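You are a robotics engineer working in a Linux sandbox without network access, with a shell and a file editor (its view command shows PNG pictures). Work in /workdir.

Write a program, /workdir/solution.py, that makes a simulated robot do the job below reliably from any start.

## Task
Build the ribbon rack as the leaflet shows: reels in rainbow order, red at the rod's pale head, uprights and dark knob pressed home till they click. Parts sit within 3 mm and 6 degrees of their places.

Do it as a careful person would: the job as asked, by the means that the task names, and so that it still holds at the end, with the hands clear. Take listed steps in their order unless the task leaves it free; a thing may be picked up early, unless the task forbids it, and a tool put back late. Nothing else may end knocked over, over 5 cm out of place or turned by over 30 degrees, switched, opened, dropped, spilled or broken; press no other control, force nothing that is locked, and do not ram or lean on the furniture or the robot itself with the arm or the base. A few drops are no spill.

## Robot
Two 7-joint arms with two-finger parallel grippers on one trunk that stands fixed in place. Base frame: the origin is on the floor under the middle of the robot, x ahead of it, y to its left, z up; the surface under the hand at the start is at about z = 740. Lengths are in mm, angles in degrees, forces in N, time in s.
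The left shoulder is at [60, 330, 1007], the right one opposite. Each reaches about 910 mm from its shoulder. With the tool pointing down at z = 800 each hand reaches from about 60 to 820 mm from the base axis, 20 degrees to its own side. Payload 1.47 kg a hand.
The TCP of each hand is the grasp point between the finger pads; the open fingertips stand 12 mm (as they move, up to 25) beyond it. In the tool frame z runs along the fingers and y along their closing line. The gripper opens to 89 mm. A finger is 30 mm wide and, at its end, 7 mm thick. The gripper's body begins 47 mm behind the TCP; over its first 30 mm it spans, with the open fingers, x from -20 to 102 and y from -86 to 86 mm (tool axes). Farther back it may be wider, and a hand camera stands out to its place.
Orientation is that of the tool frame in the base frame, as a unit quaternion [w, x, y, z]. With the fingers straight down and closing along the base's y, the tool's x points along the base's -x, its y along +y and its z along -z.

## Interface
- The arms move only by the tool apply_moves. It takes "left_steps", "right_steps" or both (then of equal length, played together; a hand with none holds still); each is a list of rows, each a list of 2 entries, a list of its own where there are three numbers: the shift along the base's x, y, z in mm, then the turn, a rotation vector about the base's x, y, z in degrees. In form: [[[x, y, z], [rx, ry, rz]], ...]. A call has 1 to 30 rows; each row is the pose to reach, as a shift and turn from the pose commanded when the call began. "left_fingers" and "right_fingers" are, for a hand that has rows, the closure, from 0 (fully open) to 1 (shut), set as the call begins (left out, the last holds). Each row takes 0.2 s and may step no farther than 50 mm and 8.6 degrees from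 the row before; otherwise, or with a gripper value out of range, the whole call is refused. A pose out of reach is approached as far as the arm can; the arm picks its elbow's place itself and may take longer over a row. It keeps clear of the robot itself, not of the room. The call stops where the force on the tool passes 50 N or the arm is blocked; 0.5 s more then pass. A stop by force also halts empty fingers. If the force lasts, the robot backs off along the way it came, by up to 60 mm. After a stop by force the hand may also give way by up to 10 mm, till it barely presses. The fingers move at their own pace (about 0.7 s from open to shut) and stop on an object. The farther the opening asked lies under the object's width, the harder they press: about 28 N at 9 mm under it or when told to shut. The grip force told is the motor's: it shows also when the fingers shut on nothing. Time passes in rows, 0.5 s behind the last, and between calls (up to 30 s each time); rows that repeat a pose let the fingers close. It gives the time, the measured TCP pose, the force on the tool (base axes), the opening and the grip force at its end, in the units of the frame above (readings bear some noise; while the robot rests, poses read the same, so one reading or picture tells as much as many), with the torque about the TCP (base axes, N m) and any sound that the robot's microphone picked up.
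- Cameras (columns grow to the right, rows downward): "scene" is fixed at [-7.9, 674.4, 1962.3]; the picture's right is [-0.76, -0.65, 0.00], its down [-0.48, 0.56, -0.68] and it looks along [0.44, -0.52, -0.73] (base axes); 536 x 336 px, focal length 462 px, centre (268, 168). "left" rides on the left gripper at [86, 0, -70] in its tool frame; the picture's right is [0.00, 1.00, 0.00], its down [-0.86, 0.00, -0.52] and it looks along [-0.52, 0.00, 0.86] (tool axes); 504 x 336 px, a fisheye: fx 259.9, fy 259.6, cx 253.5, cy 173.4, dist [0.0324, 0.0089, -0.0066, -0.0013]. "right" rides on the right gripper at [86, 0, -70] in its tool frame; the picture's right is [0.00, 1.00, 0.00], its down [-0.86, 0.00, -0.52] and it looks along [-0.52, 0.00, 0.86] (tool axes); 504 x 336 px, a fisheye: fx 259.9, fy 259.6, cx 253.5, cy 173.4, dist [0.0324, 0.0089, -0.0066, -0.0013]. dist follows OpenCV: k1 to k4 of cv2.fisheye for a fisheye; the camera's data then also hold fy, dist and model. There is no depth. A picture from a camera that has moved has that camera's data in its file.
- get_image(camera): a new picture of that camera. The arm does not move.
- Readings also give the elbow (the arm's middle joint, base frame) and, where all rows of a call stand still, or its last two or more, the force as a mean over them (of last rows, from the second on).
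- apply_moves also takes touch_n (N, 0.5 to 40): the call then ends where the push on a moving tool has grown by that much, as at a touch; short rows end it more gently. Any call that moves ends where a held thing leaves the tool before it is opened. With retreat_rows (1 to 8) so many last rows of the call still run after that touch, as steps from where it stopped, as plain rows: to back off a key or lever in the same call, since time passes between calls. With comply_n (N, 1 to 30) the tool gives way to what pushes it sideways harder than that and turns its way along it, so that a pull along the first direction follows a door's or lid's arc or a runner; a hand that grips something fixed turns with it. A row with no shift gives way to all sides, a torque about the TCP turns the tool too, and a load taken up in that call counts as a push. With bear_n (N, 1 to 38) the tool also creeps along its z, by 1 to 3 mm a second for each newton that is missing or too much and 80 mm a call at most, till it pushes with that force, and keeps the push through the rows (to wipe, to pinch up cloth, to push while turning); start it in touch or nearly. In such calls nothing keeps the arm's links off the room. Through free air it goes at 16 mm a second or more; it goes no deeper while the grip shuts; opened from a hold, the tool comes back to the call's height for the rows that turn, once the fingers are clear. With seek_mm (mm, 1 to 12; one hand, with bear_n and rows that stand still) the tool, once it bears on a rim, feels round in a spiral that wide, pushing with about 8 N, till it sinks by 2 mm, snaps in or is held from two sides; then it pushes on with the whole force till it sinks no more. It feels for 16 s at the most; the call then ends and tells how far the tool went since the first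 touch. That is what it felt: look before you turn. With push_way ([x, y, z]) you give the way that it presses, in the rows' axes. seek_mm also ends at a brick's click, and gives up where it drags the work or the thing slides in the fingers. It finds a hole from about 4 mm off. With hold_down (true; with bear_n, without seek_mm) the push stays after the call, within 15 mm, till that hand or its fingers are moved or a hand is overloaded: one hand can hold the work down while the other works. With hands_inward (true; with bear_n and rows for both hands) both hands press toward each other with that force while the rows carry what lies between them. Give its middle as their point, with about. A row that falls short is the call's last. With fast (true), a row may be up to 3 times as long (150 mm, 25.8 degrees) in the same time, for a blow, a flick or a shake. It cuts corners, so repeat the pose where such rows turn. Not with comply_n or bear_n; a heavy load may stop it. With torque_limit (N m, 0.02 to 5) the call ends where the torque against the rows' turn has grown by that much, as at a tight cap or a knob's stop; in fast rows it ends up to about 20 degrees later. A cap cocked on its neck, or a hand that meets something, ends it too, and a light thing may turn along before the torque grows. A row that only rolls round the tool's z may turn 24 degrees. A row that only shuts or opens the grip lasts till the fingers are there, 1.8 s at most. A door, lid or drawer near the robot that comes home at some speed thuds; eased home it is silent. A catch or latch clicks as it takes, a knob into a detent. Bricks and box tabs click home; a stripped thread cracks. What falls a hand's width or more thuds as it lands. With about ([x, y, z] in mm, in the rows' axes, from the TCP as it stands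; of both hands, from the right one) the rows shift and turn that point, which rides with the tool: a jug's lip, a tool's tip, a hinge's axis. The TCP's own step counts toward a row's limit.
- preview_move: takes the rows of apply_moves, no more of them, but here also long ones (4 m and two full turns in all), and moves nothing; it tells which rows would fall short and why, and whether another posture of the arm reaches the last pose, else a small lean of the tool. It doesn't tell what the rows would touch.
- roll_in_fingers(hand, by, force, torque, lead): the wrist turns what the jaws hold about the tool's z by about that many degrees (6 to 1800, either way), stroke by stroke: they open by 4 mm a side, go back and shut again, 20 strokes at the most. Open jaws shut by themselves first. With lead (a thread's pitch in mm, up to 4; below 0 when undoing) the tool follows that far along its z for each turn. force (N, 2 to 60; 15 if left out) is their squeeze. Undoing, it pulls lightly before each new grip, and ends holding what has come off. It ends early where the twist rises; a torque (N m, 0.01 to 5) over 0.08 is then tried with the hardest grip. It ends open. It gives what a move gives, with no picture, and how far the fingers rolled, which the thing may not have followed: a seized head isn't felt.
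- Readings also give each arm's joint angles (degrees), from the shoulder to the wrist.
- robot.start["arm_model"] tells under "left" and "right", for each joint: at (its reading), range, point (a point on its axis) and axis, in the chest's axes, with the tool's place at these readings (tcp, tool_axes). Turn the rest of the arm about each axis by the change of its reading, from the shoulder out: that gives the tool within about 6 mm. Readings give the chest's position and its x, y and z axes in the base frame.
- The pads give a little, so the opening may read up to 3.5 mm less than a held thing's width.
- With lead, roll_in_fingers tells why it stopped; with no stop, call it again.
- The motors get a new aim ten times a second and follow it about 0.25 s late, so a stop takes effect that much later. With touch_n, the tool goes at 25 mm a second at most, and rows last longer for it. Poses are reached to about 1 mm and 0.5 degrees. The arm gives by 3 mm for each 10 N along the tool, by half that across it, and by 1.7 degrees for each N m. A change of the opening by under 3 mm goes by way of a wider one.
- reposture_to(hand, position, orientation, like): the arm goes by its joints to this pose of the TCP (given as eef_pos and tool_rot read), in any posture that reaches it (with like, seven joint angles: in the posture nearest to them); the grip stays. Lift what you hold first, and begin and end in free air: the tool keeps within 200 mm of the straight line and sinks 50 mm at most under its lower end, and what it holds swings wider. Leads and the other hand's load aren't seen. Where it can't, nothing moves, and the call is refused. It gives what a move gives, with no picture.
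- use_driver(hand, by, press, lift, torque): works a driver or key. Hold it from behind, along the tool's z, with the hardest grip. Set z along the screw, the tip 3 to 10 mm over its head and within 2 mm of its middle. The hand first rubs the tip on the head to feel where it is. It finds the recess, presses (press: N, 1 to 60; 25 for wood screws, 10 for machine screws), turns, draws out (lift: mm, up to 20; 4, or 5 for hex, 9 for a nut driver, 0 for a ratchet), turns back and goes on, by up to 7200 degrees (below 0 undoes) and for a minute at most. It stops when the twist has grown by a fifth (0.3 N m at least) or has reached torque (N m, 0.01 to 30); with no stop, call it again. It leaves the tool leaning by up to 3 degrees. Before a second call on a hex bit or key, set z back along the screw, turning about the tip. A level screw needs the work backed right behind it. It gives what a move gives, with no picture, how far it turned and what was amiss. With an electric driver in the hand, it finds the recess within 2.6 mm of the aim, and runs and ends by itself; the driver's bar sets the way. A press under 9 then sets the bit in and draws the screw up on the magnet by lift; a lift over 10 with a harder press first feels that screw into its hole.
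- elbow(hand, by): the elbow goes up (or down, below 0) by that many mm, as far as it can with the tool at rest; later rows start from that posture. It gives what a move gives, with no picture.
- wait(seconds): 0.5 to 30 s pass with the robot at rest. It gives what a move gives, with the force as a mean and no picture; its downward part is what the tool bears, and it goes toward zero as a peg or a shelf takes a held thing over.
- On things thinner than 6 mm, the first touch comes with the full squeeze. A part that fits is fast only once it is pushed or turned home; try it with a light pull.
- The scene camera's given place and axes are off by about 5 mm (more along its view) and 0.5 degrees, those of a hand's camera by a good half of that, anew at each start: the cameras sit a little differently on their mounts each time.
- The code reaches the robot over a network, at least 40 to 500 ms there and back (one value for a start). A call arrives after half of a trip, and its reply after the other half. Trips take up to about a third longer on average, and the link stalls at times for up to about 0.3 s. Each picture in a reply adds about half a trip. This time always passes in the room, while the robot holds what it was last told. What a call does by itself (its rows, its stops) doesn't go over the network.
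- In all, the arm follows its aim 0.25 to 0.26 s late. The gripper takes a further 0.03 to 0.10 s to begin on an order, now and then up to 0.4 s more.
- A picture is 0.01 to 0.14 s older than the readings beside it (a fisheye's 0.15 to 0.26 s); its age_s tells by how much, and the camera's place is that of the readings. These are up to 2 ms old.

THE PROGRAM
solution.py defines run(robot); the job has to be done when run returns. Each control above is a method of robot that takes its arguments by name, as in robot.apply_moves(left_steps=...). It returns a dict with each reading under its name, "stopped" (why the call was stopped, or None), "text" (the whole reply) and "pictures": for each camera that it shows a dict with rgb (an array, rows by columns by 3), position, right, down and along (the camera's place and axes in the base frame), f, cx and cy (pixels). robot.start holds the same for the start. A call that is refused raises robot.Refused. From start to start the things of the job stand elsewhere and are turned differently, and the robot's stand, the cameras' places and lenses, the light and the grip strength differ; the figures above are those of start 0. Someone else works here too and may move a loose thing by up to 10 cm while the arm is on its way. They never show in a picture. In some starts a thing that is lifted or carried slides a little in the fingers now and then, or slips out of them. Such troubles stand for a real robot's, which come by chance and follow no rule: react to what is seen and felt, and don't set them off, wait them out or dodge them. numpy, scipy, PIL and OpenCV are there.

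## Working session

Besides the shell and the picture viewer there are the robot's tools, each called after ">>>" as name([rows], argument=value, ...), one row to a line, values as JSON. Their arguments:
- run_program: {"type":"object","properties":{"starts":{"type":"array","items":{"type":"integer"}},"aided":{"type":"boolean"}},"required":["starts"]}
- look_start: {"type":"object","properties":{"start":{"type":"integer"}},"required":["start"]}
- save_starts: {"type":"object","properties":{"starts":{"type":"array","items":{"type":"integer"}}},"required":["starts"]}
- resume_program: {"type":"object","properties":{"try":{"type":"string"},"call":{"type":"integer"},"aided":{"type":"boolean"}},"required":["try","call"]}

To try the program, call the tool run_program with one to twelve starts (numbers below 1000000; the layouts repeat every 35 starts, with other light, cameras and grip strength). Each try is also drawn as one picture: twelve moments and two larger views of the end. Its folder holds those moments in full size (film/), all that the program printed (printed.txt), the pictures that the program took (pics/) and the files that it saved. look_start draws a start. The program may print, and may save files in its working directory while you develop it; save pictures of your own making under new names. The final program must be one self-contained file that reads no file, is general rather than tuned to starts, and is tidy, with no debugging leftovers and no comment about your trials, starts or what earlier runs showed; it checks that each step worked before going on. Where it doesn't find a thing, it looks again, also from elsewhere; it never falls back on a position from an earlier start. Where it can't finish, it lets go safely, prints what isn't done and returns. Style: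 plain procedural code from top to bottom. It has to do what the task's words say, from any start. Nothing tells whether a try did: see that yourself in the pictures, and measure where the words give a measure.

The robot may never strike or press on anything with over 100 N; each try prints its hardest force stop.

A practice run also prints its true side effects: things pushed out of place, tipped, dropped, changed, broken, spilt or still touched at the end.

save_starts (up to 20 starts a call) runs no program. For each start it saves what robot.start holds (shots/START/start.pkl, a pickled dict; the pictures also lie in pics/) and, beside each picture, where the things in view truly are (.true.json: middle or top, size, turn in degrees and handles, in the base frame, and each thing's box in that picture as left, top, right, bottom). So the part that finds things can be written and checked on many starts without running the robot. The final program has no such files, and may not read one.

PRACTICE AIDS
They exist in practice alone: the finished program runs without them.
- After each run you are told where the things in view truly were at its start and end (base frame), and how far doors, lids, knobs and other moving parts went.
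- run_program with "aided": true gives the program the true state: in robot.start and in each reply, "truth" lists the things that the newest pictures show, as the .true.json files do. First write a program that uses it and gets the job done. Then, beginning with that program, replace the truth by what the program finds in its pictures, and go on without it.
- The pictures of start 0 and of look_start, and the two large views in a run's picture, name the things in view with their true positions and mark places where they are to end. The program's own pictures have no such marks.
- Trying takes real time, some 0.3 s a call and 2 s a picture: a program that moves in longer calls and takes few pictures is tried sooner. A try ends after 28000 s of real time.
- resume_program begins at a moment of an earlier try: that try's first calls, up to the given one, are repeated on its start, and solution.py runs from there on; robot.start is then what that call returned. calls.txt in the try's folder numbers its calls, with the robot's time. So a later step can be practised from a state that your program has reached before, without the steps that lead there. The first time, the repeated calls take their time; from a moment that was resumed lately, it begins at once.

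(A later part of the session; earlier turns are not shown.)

View /workdir/runs/049_start178/film.png

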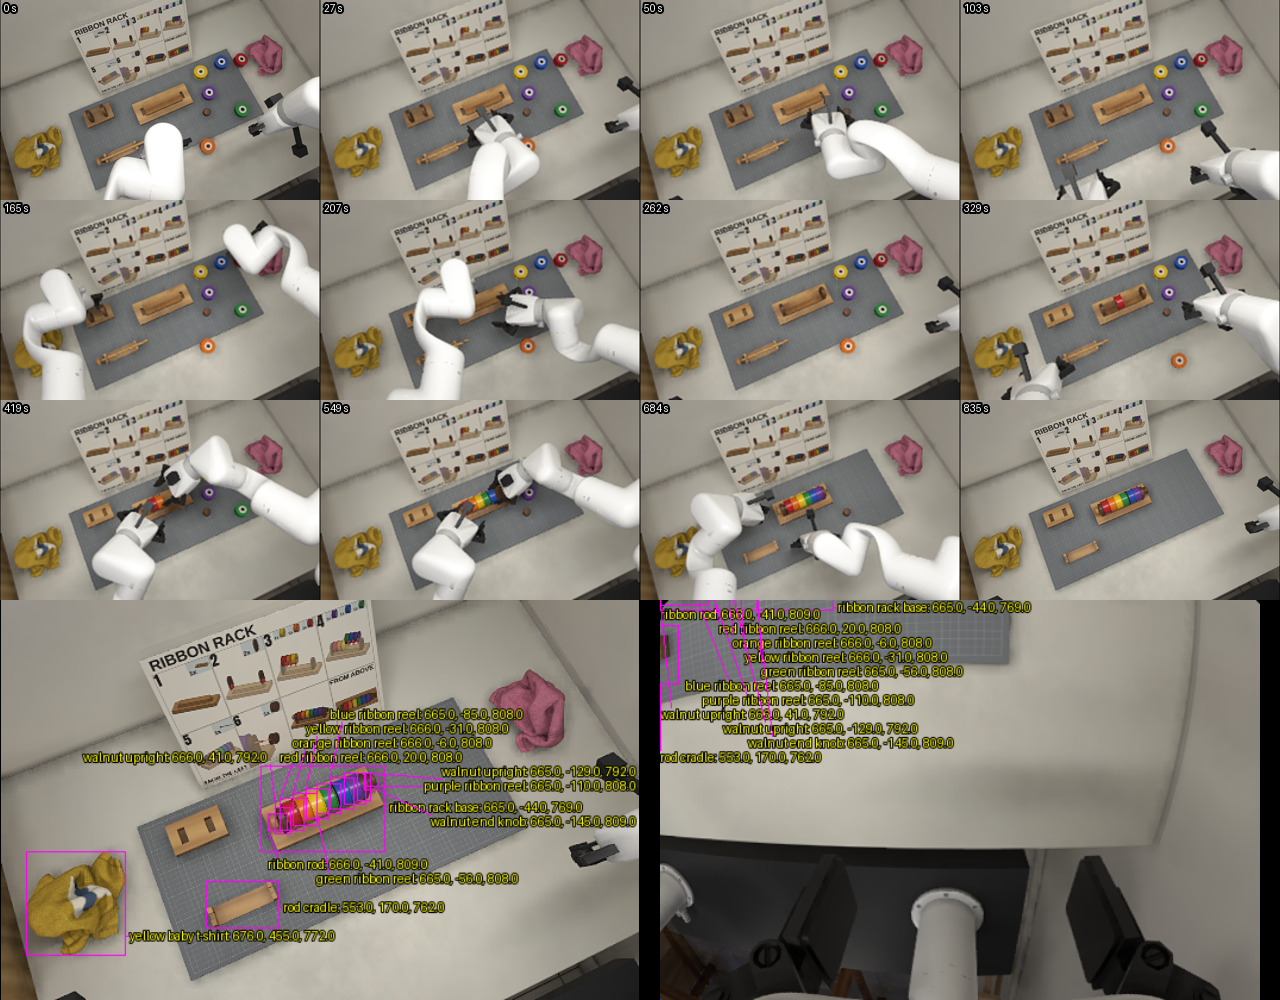

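>>> run_program(starts=[183,184,185,186,187,188,189,190,191,192,193,194])

```text
start 183: the program ran to its end; ended at 591 s after 348 calls; force stops 0; side effects: none; picture: runs/050_start183/film.png
truly, at the start (base frame, mm): ribbon rack base middle [663.0, 50.0, 769.0], turned -90.0 degrees; ribbon rod middle [552.0, 261.0, 774.0], turned 0.0 degrees; red ribbon reel middle [592.0, -231.0, 761.0], turned -50.0 degrees; orange ribbon reel middle [538.0, 10.0, 761.0], turned -90.0 degrees; yellow ribbon reel middle [723.0, -150.0, 761.0], turned -90.0 degrees; green ribbon reel middle [444.0, -153.0, 758.0], turned -148.0 degrees; blue ribbon reel middle [718.0, -272.0, 761.0], turned 27.0 degrees; purple ribbon reel middle [607.0, -136.0, 761.0], turned 118.0 degrees; walnut upright middle [723.0, 328.0, 790.0], turned -90.0 degrees; walnut upright middle [723.0, 272.0, 790.0], turned -90.0 degrees; walnut end knob middle [496.0, -62.0, 758.0], turned -173.0 degrees; rod cradle middle [553.0, 270.0, 762.0], turned -90.0 degrees; grey project board middle [623.0, 50.0, 744.0], turned -90.0 degrees; upright holder middle [723.0, 300.0, 758.0], turned -90.0 degrees
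truly, at the end (base frame, mm): ribbon rack base middle [665.0, 54.0, 769.0], turned -90.0 degrees; ribbon rod middle [665.0, 58.0, 808.0], turned 0.0 degrees; red ribbon reel middle [665.0, 118.0, 808.0], turned -180.0 degrees; orange ribbon reel middle [665.0, 93.0, 808.0], turned -180.0 degrees; yellow ribbon reel middle [665.0, 68.0, 808.0], turned -180.0 degrees; green ribbon reel middle [665.0, 40.0, 808.0], turned 0.0 degrees; blue ribbon reel middle [666.0, 15.0, 808.0], turned 0.0 degrees; purple ribbon reel middle [666.0, -10.0, 808.0], turned 0.0 degrees; walnut upright middle [665.0, 139.0, 792.0], turned -90.0 degrees; walnut upright middle [666.0, -31.0, 792.0], turned -90.0 degrees; walnut end knob middle [666.0, -47.0, 808.0], turned -180.0 degrees; rod cradle middle [551.0, 270.0, 762.0], turned -90.0 degrees; pink baby t-shirt middle [677.0, -446.0, 773.0]
The ribbon rack is built.

start 184: the program ran to its end; ended at 642 s after 382 calls; force stops 0; side effects: none; picture: runs/050_start184/film.png
truly, at the start (base frame, mm): ribbon rack base middle [445.0, 246.0, 766.0], turned 89.0 degrees; ribbon rod middle [552.0, 261.0, 774.0], turned 0.0 degrees; red ribbon reel middle [609.0, -271.0, 761.0], turned -91.0 degrees; orange ribbon reel middle [565.0, 24.0, 761.0], turned 75.0 degrees; yellow ribbon reel middle [727.0, -112.0, 761.0], turned 76.0 degrees; green ribbon reel middle [524.0, -202.0, 761.0], turned 31.0 degrees; blue ribbon reel middle [767.0, -293.0, 761.0], turned -113.0 degrees; purple ribbon reel middle [628.0, -140.0, 761.0], turned -90.0 degrees; walnut upright middle [723.0, 328.0, 790.0], turned -90.0 degrees; walnut upright middle [723.0, 272.0, 790.0], turned -90.0 degrees; walnut end knob middle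 [499.0, -54.0, 758.0], turned -131.0 degrees; pink baby t-shirt middle [677.0, -446.0, 773.0]; rod cradle middle [553.0, 270.0, 762.0], turned -90.0 degrees; grey project board middle [623.0, 50.0, 744.0], turned -90.0 degrees; upright holder middle [723.0, 300.0, 758.0], turned -90.0 degrees
truly, at the end (base frame, mm): ribbon rack base middle [689.0, 77.0, 769.0], turned 90.0 degrees; ribbon rod middle [689.0, 81.0, 808.0], turned 0.0 degrees; red ribbon reel middle [689.0, 142.0, 808.0], turned 180.0 degrees; orange ribbon reel middle [689.0, 116.0, 808.0], turned 0.0 degrees; yellow ribbon reel middle [689.0, 91.0, 808.0], turned -180.0 degrees; green ribbon reel middle [689.0, 66.0, 808.0], turned 0.0 degrees; blue ribbon reel middle [689.0, 38.0, 808.0], turned -180.0 degrees; purple ribbon reel middle [689.0, 13.0, 808.0], turned -180.0 degrees; walnut upright middle [689.0, 162.0, 792.0], turned -90.0 degrees; walnut upright middle [689.0, -8.0, 792.0], turned -89.0 degrees; walnut end knob middle [689.0, -24.0, 808.0], turned -180.0 degrees; rod cradle middle [553.0, 270.0, 762.0], turned -90.0 degrees; pink baby t-shirt middle [677.0, -446.0, 773.0]
The ribbon rack is built.

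start 185: the program ran to its end; ended at 558 s after 370 calls; force stops 0; side effects: none; picture: runs/050_start185/film.png
truly, at the start (base frame, mm): ribbon rack base middle [663.0, 50.0, 769.0], turned -90.0 degrees; ribbon rod middle [552.0, 261.0, 774.0], turned 0.0 degrees; red ribbon reel middle [626.0, -345.0, 752.0], turned 90.0 degrees; orange ribbon reel middle [572.0, 5.0, 761.0], turned 12.0 degrees; yellow ribbon reel middle [719.0, -136.0, 761.0], turned 38.0 degrees; green ribbon reel middle [509.0, -228.0, 761.0], turned -133.0 degrees; blue ribbon reel middle [800.0, -296.0, 758.0], turned -44.0 degrees; purple ribbon reel middle [628.0, -140.0, 761.0], turned -90.0 degrees; walnut upright middle [723.0, 328.0, 790.0], turned -90.0 degrees; walnut upright middle [723.0, 272.0, 790.0], turned -90.0 degrees; walnut end knob middle [560.0, -64.0, 758.0], turned 56.0 degrees; rod cradle middle [553.0, 270.0, 762.0], turned -90.0 degrees; grey project board middle [623.0, 50.0, 744.0], turned -90.0 degrees; upright holder middle [723.0, 300.0, 758.0], turned -90.0 degrees
truly, at the end (base frame, mm): ribbon rack base middle [666.0, 55.0, 769.0], turned -90.0 degrees; ribbon rod middle [666.0, 59.0, 808.0], turned 0.0 degrees; red ribbon reel middle [666.0, 119.0, 808.0], turned 0.0 degrees; orange ribbon reel middle [666.0, 94.0, 808.0], turned 0.0 degrees; yellow ribbon reel middle [666.0, 69.0, 808.0], turned -180.0 degrees; green ribbon reel middle [666.0, 42.0, 808.0], turned -180.0 degrees; blue ribbon reel middle [666.0, 15.0, 808.0], turned -180.0 degrees; purple ribbon reel middle [666.0, -10.0, 808.0], turned -180.0 degrees; walnut upright middle [666.0, 140.0, 792.0], turned -90.0 degrees; walnut upright middle [666.0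, -30.0, 792.0], turned -90.0 degrees; walnut end knob middle [666.0, -46.0, 808.0], turned 0.0 degrees; rod cradle middle [552.0, 270.0, 762.0], turned -90.0 degrees; pink baby t-shirt middle [677.0, -446.0, 773.0]
The ribbon rack is built.

start 186: the program ran to its end; ended at 555 s after 362 calls; force stops 0; side effects: none; picture: runs/050_start186/film.png
truly, at the start (base frame, mm): ribbon rack base middle [690.0, 78.0, 769.0], turned 92.0 degrees; ribbon rod middle [552.0, 261.0, 774.0], turned 0.0 degrees; red ribbon reel middle [634.0, -241.0, 761.0], turned -130.0 degrees; orange ribbon reel middle [571.0, 35.0, 761.0], turned 148.0 degrees; yellow ribbon reel middle [723.0, -150.0, 761.0], turned -90.0 degrees; green ribbon reel middle [528.0, -211.0, 761.0], turned -106.0 degrees; blue ribbon reel middle [847.0, -269.0, 752.0], turned -73.0 degrees; purple ribbon reel middle [628.0, -140.0, 761.0], turned -90.0 degrees; walnut upright middle [723.0, 328.0, 790.0], turned -90.0 degrees; walnut upright middle [723.0, 272.0, 790.0], turned -90.0 degrees; walnut end knob middle [500.0, -71.0, 758.0], turned -157.0 degrees; rod cradle middle [553.0, 270.0, 762.0], turned -90.0 degrees; grey project board middle [623.0, 50.0, 744.0], turned -90.0 degrees; upright holder middle [723.0, 300.0, 758.0], turned -90.0 degrees
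truly, at the end (base frame, mm): ribbon rack base middle [692.0, 83.0, 769.0], turned 92.0 degrees; ribbon rod middle [692.0, 86.0, 808.0], turned 2.0 degrees; red ribbon reel middle [690.0, 148.0, 808.0], turned -178.0 degrees; orange ribbon reel middle [691.0, 121.0, 808.0], turned 2.0 degrees; yellow ribbon reel middle [692.0, 96.0, 808.0], turned -178.0 degrees; green ribbon reel middle [693.0, 71.0, 808.0], turned -178.0 degrees; blue ribbon reel middle [694.0, 43.0, 808.0], turned -178.0 degrees; purple ribbon reel middle [694.0, 18.0, 808.0], turned -178.0 degrees; walnut upright middle [689.0, 168.0, 792.0], turned -88.0 degrees; walnut upright middle [695.0, -2.0, 792.0], turned -88.0 degrees; walnut end knob middle [696.0, -18.0, 808.0], turned -178.0 degrees; rod cradle middle [553.0, 270.0, 762.0], turned -90.0 degrees; pink baby t-shirt middle [677.0, -446.0, 773.0]
The ribbon rack is built.

start 187: the program ran to its end; ended at 575 s after 352 calls; force stops 0; side effects: none; picture: runs/050_start187/film.png
truly, at the start (base frame, mm): ribbon rack base middle [663.0, 50.0, 769.0], turned -90.0 degrees; ribbon rod middle [552.0, 261.0, 774.0], turned 0.0 degrees; red ribbon reel middle [591.0, -327.0, 758.0], turned -140.0 degrees; orange ribbon reel middle [574.0, 6.0, 761.0], turned -84.0 degrees; yellow ribbon reel middle [723.0, -150.0, 761.0], turned -90.0 degrees; green ribbon reel middle [455.0, -207.0, 760.0], turned 133.0 degrees; blue ribbon reel middle [676.0, -275.0, 761.0], turned 9.0 degrees; purple ribbon reel middle [631.0, -120.0, 761.0], turned -73.0 degrees; walnut upright middle [723.0, 328.0, 790.0], turned -90.0 degrees; walnut upright middle [723.0, 272.0, 790.0], turned -90.0 degrees; walnut end knob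 middle [472.0, -76.0, 758.0], turned 122.0 degrees; rod cradle middle [553.0, 270.0, 762.0], turned -90.0 degrees; grey project board middle [623.0, 50.0, 744.0], turned -90.0 degrees; upright holder middle [723.0, 300.0, 758.0], turned -90.0 degrees
truly, at the end (base frame, mm): ribbon rack base middle [666.0, 55.0, 769.0], turned -90.0 degrees; ribbon rod middle [666.0, 58.0, 808.0], turned 0.0 degrees; red ribbon reel middle [666.0, 119.0, 808.0], turned 180.0 degrees; orange ribbon reel middle [666.0, 94.0, 808.0], turned 180.0 degrees; yellow ribbon reel middle [666.0, 69.0, 808.0], turned 180.0 degrees; green ribbon reel middle [665.0, 41.0, 808.0], turned 180.0 degrees; blue ribbon reel middle [665.0, 16.0, 808.0], turned 0.0 degrees; purple ribbon reel middle [666.0, -10.0, 808.0], turned 0.0 degrees; walnut upright middle [666.0, 140.0, 792.0], turned -90.0 degrees; walnut upright middle [665.0, -30.0, 792.0], turned -90.0 degrees; walnut end knob middle [665.0, -46.0, 808.0], turned 180.0 degrees; rod cradle middle [552.0, 270.0, 762.0], turned -90.0 degrees; pink baby t-shirt middle [677.0, -446.0, 773.0]
The ribbon rack is built.

start 188: the program ran to its end; ended at 689 s after 406 calls; force stops 0; side effects: none; picture: runs/050_start188/film.png
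truly, at the start (base frame, mm): ribbon rack base middle [671.0, 88.0, 769.0], turned 71.0 degrees; ribbon rod middle [552.0, 261.0, 774.0], turned 0.0 degrees; red ribbon reel middle [663.0, -317.0, 760.0], turned -2.0 degrees; orange ribbon reel middle [454.0, 32.0, 759.0], turned -74.0 degrees; yellow ribbon reel middle [744.0, -124.0, 761.0], turned 152.0 degrees; green ribbon reel middle [528.0, -218.0, 761.0], turned 86.0 degrees; blue ribbon reel middle [751.0, -254.0, 761.0], turned 129.0 degrees; purple ribbon reel middle [628.0, -140.0, 761.0], turned -90.0 degrees; walnut upright middle [723.0, 328.0, 790.0], turned -90.0 degrees; walnut upright middle [723.0, 272.0, 790.0], turned -90.0 degrees; walnut end knob middle [503.0, -95.0, 758.0], turned -145.0 degrees; rod cradle middle [553.0, 270.0, 762.0], turned -90.0 degrees; grey project board middle [623.0, 50.0, 744.0], turned -90.0 degrees
truly, at the end (base frame, mm): ribbon rack base middle [675.0, 94.0, 769.0], turned 72.0 degrees; ribbon rod middle [677.0, 98.0, 808.0], turned -18.0 degrees; red ribbon reel middle [696.0, 155.0, 808.0], turned -18.0 degrees; orange ribbon reel middle [688.0, 131.0, 808.0], turned -18.0 degrees; yellow ribbon reel middle [679.0, 106.0, 808.0], turned 162.0 degrees; green ribbon reel middle [671.0, 83.0, 808.0], turned -18.0 degrees; blue ribbon reel middle [663.0, 56.0, 808.0], turned 162.0 degrees; purple ribbon reel middle [655.0, 32.0, 808.0], turned 162.0 degrees; walnut upright middle [702.0, 175.0, 792.0], turned -109.0 degrees; walnut upright middle [649.0, 13.0, 792.0], turned -109.0 degrees; walnut end knob middle [644.0, -1.0, 808.0], turned 162.0 degrees; rod cradle middle [553.0, 270.0, 762.0], turned -90.0 degrees; pink baby t-shirt middle [677.0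, -446.0, 773.0]
The ribbon rack is built.

start 189: the program ran to its end; ended at 658 s after 379 calls; force stops 0; side effects: none; picture: runs/050_start189/film.png
truly, at the start (base frame, mm): ribbon rack base middle [578.0, 73.0, 769.0], turned 169.0 degrees; ribbon rod middle [552.0, 261.0, 774.0], turned 0.0 degrees; red ribbon reel middle [587.0, -255.0, 761.0], turned 62.0 degrees; orange ribbon reel middle [451.0, -58.0, 759.0], turned -171.0 degrees; yellow ribbon reel middle [722.0, -125.0, 761.0], turned 79.0 degrees; green ribbon reel middle [488.0, -200.0, 761.0], turned 140.0 degrees; blue ribbon reel middle [684.0, -255.0, 761.0], turned -114.0 degrees; purple ribbon reel middle [628.0, -140.0, 761.0], turned -90.0 degrees; walnut upright middle [723.0, 328.0, 790.0], turned -90.0 degrees; walnut upright middle [723.0, 272.0, 790.0], turned -90.0 degrees; walnut end knob middle [561.0, -101.0, 758.0], turned -122.0 degrees; rod cradle middle [553.0, 270.0, 762.0], turned -90.0 degrees; grey project board middle [623.0, 50.0, 744.0], turned -90.0 degrees
truly, at the end (base frame, mm): ribbon rack base middle [646.0, 53.0, 769.0], turned 91.0 degrees; ribbon rod middle [646.0, 57.0, 808.0], turned 1.0 degrees; red ribbon reel middle [646.0, 117.0, 808.0], turned 1.0 degrees; orange ribbon reel middle [646.0, 92.0, 808.0], turned -179.0 degrees; yellow ribbon reel middle [646.0, 66.0, 808.0], turned 1.0 degrees; green ribbon reel middle [646.0, 41.0, 808.0], turned -179.0 degrees; blue ribbon reel middle [647.0, 13.0, 808.0], turned -179.0 degrees; purple ribbon reel middle [647.0, -12.0, 808.0], turned -179.0 degrees; walnut upright middle [645.0, 138.0, 792.0], turned -89.0 degrees; walnut upright middle [647.0, -32.0, 792.0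], turned -89.0 degrees; walnut end knob middle [647.0, -48.0, 808.0], turned -179.0 degrees; rod cradle middle [552.0, 270.0, 762.0], turned -90.0 degrees; pink baby t-shirt middle [677.0, -446.0, 773.0]
The ribbon rack is built.

start 190: the program ran to its end; ended at 671 s after 408 calls; force stops 0; side effects: none; picture: runs/050_start190/film.png
truly, at the start (base frame, mm): ribbon rack base middle [663.0, 50.0, 769.0], turned -90.0 degrees; ribbon rod middle [552.0, 261.0, 774.0], turned 0.0 degrees; red ribbon reel middle [619.0, -328.0, 758.0], turned -37.0 degrees; orange ribbon reel middle [434.0, 47.0, 752.0], turned -71.0 degrees; yellow ribbon reel middle [723.0, -150.0, 761.0], turned -90.0 degrees; green ribbon reel middle [521.0, -205.0, 761.0], turned -2.0 degrees; blue ribbon reel middle [892.0, -208.0, 752.0], turned -51.0 degrees; purple ribbon reel middle [606.0, -147.0, 761.0], turned -122.0 degrees; walnut upright middle [723.0, 328.0, 790.0], turned -90.0 degrees; walnut upright middle [723.0, 272.0, 790.0], turned -90.0 degrees; walnut end knob middle [551.0, -51.0, 758.0], turned 178.0 degrees; rod cradle middle [553.0, 270.0, 762.0], turned -90.0 degrees; grey project board middle [623.0, 50.0, 744.0], turned -90.0 degrees; upright holder middle [723.0, 300.0, 758.0], turned -90.0 degrees
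truly, at the end (base frame, mm): ribbon rack base middle [666.0, 53.0, 769.0], turned -90.0 degrees; ribbon rod middle [666.0, 57.0, 808.0], turned 0.0 degrees; red ribbon reel middle [666.0, 118.0, 808.0], turned 0.0 degrees; orange ribbon reel middle [666.0, 93.0, 808.0], turned -180.0 degrees; yellow ribbon reel middle [666.0, 66.0, 808.0], turned -180.0 degrees; green ribbon reel middle [666.0, 41.0, 808.0], turned 0.0 degrees; blue ribbon reel middle [666.0, 14.0, 808.0], turned -180.0 degrees; purple ribbon reel middle [666.0, -11.0, 808.0], turned -180.0 degrees; walnut upright middle [665.0, 138.0, 792.0], turned -90.0 degrees; walnut upright middle [666.0, -32.0, 792.0], turned -90.0 degrees; walnut end knob middle [666.0, -47.0, 808.0], turned -180.0 degrees; rod cradle middle [551.0, 270.0, 762.0], turned -90.0 degrees; pink baby t-shirt middle [677.0, -446.0, 773.0]
The ribbon rack is built.

start 191: the program ran to its end; ended at 619 s after 339 calls; force stops 0; side effects: none; picture: runs/050_start191/film.png
truly, at the start (base frame, mm): ribbon rack base middle [707.0, 96.0, 769.0], turned 77.0 degrees; ribbon rod middle [552.0, 311.0, 774.0], turned 0.0 degrees; red ribbon reel middle [581.0, -267.0, 760.0], turned 111.0 degrees; orange ribbon reel middle [521.0, 52.0, 761.0], turned 175.0 degrees; yellow ribbon reel middle [709.0, -121.0, 761.0], turned -64.0 degrees; green ribbon reel middle [483.0, -135.0, 761.0], turned -121.0 degrees; blue ribbon reel middle [736.0, -253.0, 761.0], turned 71.0 degrees; purple ribbon reel middle [628.0, -90.0, 761.0], turned -90.0 degrees; walnut upright middle [723.0, 378.0, 790.0], turned -90.0 degrees; walnut upright middle [723.0, 322.0, 790.0], turned -90.0 degrees; walnut end knob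 middle [468.0, -54.0, 758.0], turned -7.0 degrees; rod cradle middle [553.0, 320.0, 762.0], turned -90.0 degrees; grey project board middle [623.0, 100.0, 744.0], turned -90.0 degrees; upright holder middle [723.0, 350.0, 758.0], turned -90.0 degrees
truly, at the end (base frame, mm): ribbon rack base middle [709.0, 96.0, 769.0], turned 78.0 degrees; ribbon rod middle [709.0, 99.0, 808.0], turned -12.0 degrees; red ribbon reel middle [722.0, 159.0, 808.0], turned 168.0 degrees; orange ribbon reel middle [717.0, 134.0, 808.0], turned 168.0 degrees; yellow ribbon reel middle [712.0, 110.0, 808.0], turned 168.0 degrees; green ribbon reel middle [706.0, 82.0, 808.0], turned 168.0 degrees; blue ribbon reel middle [700.0, 58.0, 808.0], turned -12.0 degrees; purple ribbon reel middle [695.0, 33.0, 808.0], turned 168.0 degrees; walnut upright middle [727.0, 179.0, 792.0], turned -102.0 degrees; walnut upright middle [691.0, 13.0, 792.0], turned -102.0 degrees; walnut end knob middle [687.0, -3.0, 808.0], turned -12.0 degrees; rod cradle middle [553.0, 320.0, 762.0], turned -90.0 degrees; pink baby t-shirt middle [677.0, -397.0, 773.0]; upright holder middle [723.0, 349.0, 758.0], turned -90.0 degrees
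The ribbon rack is built.

start 192: the program ran to its end; ended at 738 s after 375 calls; force stops 0; side effects: none; picture: runs/050_start192/film.png
truly, at the start (base frame, mm): ribbon rack base middle [654.0, 2.0, 769.0], turned 180.0 degrees; ribbon rod middle [552.0, 261.0, 774.0], turned 0.0 degrees; red ribbon reel middle [604.0, -278.0, 761.0], turned 126.0 degrees; orange ribbon reel middle [451.0, -105.0, 759.0], turned -60.0 degrees; yellow ribbon reel middle [743.0, -170.0, 761.0], turned 25.0 degrees; green ribbon reel middle [511.0, -206.0, 761.0], turned -72.0 degrees; blue ribbon reel middle [760.0, -250.0, 761.0], turned -179.0 degrees; purple ribbon reel middle [600.0, -170.0, 761.0], turned -135.0 degrees; walnut upright middle [723.0, 328.0, 790.0], turned -90.0 degrees; walnut upright middle [723.0, 272.0, 790.0], turned -90.0 degrees; walnut end knob middle [538.0, -80.0, 758.0], turned -90.0 degrees; rod cradle middle [553.0, 270.0, 762.0], turned -90.0 degrees; grey project board middle [623.0, 50.0, 744.0], turned -90.0 degrees; upright holder middle [723.0, 300.0, 758.0], turned -90.0 degrees
truly, at the end (base frame, mm): ribbon rack base middle [646.0, 58.0, 769.0], turned -90.0 degrees; ribbon rod middle [645.0, 62.0, 808.0], turned 0.0 degrees; red ribbon reel middle [645.0, 123.0, 808.0], turned -180.0 degrees; orange ribbon reel middle [645.0, 97.0, 808.0], turned 0.0 degrees; yellow ribbon reel middle [645.0, 72.0, 808.0], turned 0.0 degrees; green ribbon reel middle [646.0, 47.0, 808.0], turned -180.0 degrees; blue ribbon reel middle [646.0, 19.0, 808.0], turned -180.0 degrees; purple ribbon reel middle [646.0, -6.0, 808.0], turned -180.0 degrees; walnut upright middle [645.0, 143.0, 792.0], turned -90.0 degrees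; walnut upright middle [646.0, -27.0, 792.0], turned -90.0 degrees; walnut end knob middle [646.0, -43.0, 808.0], turned -180.0 degrees; rod cradle middle [551.0, 270.0, 762.0], turned -90.0 degrees; pink baby t-shirt middle [677.0, -447.0, 773.0]
The ribbon rack is built.

start 193: the program ran to its end; ended at 651 s after 381 calls; force stops 0; side effects: none; picture: runs/050_start193/film.png
truly, at the start (base frame, mm): ribbon rack base middle [688.0, 208.0, 769.0], turned 103.0 degrees; ribbon rod middle [552.0, 361.0, 774.0], turned 0.0 degrees; red ribbon reel middle [605.0, -233.0, 757.0], turned -62.0 degrees; orange ribbon reel middle [442.0, 66.0, 758.0], turned 16.0 degrees; yellow ribbon reel middle [724.0, -75.0, 761.0], turned 75.0 degrees; green ribbon reel middle [525.0, -97.0, 761.0], turned -173.0 degrees; blue ribbon reel middle [730.0, -222.0, 759.0], turned 65.0 degrees; purple ribbon reel middle [639.0, -17.0, 761.0], turned 99.0 degrees; walnut upright middle [723.0, 428.0, 790.0], turned -90.0 degrees; walnut upright middle [723.0, 372.0, 790.0], turned -90.0 degrees; walnut end knob middle [538.0, 20.0, 758.0], turned -90.0 degrees; rod cradle middle [553.0, 370.0, 762.0], turned -90.0 degrees; grey project board middle [623.0, 150.0, 744.0], turned -90.0 degrees; upright holder middle [723.0, 400.0, 758.0], turned -90.0 degrees
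truly, at the end (base frame, mm): ribbon rack base middle [667.0, 175.0, 769.0], turned 91.0 degrees; ribbon rod middle [667.0, 179.0, 808.0], turned 1.0 degrees; red ribbon reel middle [666.0, 239.0, 808.0], turned 1.0 degrees; orange ribbon reel middle [667.0, 214.0, 808.0], turned 1.0 degrees; yellow ribbon reel middle [667.0, 188.0, 808.0], turned 1.0 degrees; green ribbon reel middle [667.0, 163.0, 808.0], turned -179.0 degrees; blue ribbon reel middle [668.0, 136.0, 808.0], turned 1.0 degrees; purple ribbon reel middle [668.0, 111.0, 808.0], turned 1.0 degrees; walnut upright middle [666.0, 260.0, 792.0], turned -89.0 degrees; walnut upright middle [668.0, 90.0, 792.0], turned -89.0 degrees; walnut end knob middle [669.0, 75.0, 808.0], turned -179.0 degrees; rod cradle middle [553.0, 370.0, 762.0], turned -90.0 degrees; pink baby t-shirt middle [677.0, -346.0, 773.0]; grey project board middle [623.0, 150.0, 744.0], turned -90.0 degrees
The ribbon rack is built.

start 194: the program ran to its end; ended at 553 s after 358 calls; force stops 0; side effects: none; picture: runs/050_start194/film.png
truly, at the start (base frame, mm): ribbon rack base middle [663.0, 50.0, 769.0], turned -90.0 degrees; ribbon rod middle [552.0, 261.0, 774.0], turned 0.0 degrees; red ribbon reel middle [618.0, -289.0, 761.0], turned -172.0 degrees; orange ribbon reel middle [566.0, 22.0, 761.0], turned -118.0 degrees; yellow ribbon reel middle [705.0, -150.0, 761.0], turned -13.0 degrees; green ribbon reel middle [518.0, -219.0, 761.0], turned -48.0 degrees; blue ribbon reel middle [772.0, -274.0, 761.0], turned 51.0 degrees; purple ribbon reel middle [628.0, -140.0, 761.0], turned -90.0 degrees; walnut upright middle [723.0, 328.0, 790.0], turned -90.0 degrees; walnut upright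 middle [723.0, 272.0, 790.0], turned -90.0 degrees; walnut end knob middle [567.0, -78.0, 758.0], turned 73.0 degrees; rod cradle middle [553.0, 270.0, 762.0], turned -90.0 degrees; grey project board middle [623.0, 50.0, 744.0], turned -90.0 degrees; upright holder middle [723.0, 300.0, 758.0], turned -90.0 degrees
truly, at the end (base frame, mm): ribbon rack base middle [665.0, 56.0, 769.0], turned -90.0 degrees; ribbon rod middle [665.0, 60.0, 808.0], turned 0.0 degrees; red ribbon reel middle [664.0, 120.0, 808.0], turned -180.0 degrees; orange ribbon reel middle [664.0, 94.0, 808.0], turned -180.0 degrees; yellow ribbon reel middle [665.0, 69.0, 808.0], turned 0.0 degrees; green ribbon reel middle [665.0, 44.0, 808.0], turned 0.0 degrees; blue ribbon reel middle [665.0, 16.0, 808.0], turned 0.0 degrees; purple ribbon reel middle [665.0, -9.0, 808.0], turned -179.0 degrees; walnut upright middle [664.0, 141.0, 792.0], turned -90.0 degrees; walnut upright middle [665.0, -29.0, 792.0], turned -90.0 degrees; walnut end knob middle [665.0, -45.0, 808.0], turned 0.0 degrees; rod cradle middle [552.0, 270.0, 762.0], turned -90.0 degrees; pink baby t-shirt middle [677.0, -446.0, 773.0]
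The ribbon rack is built.
```

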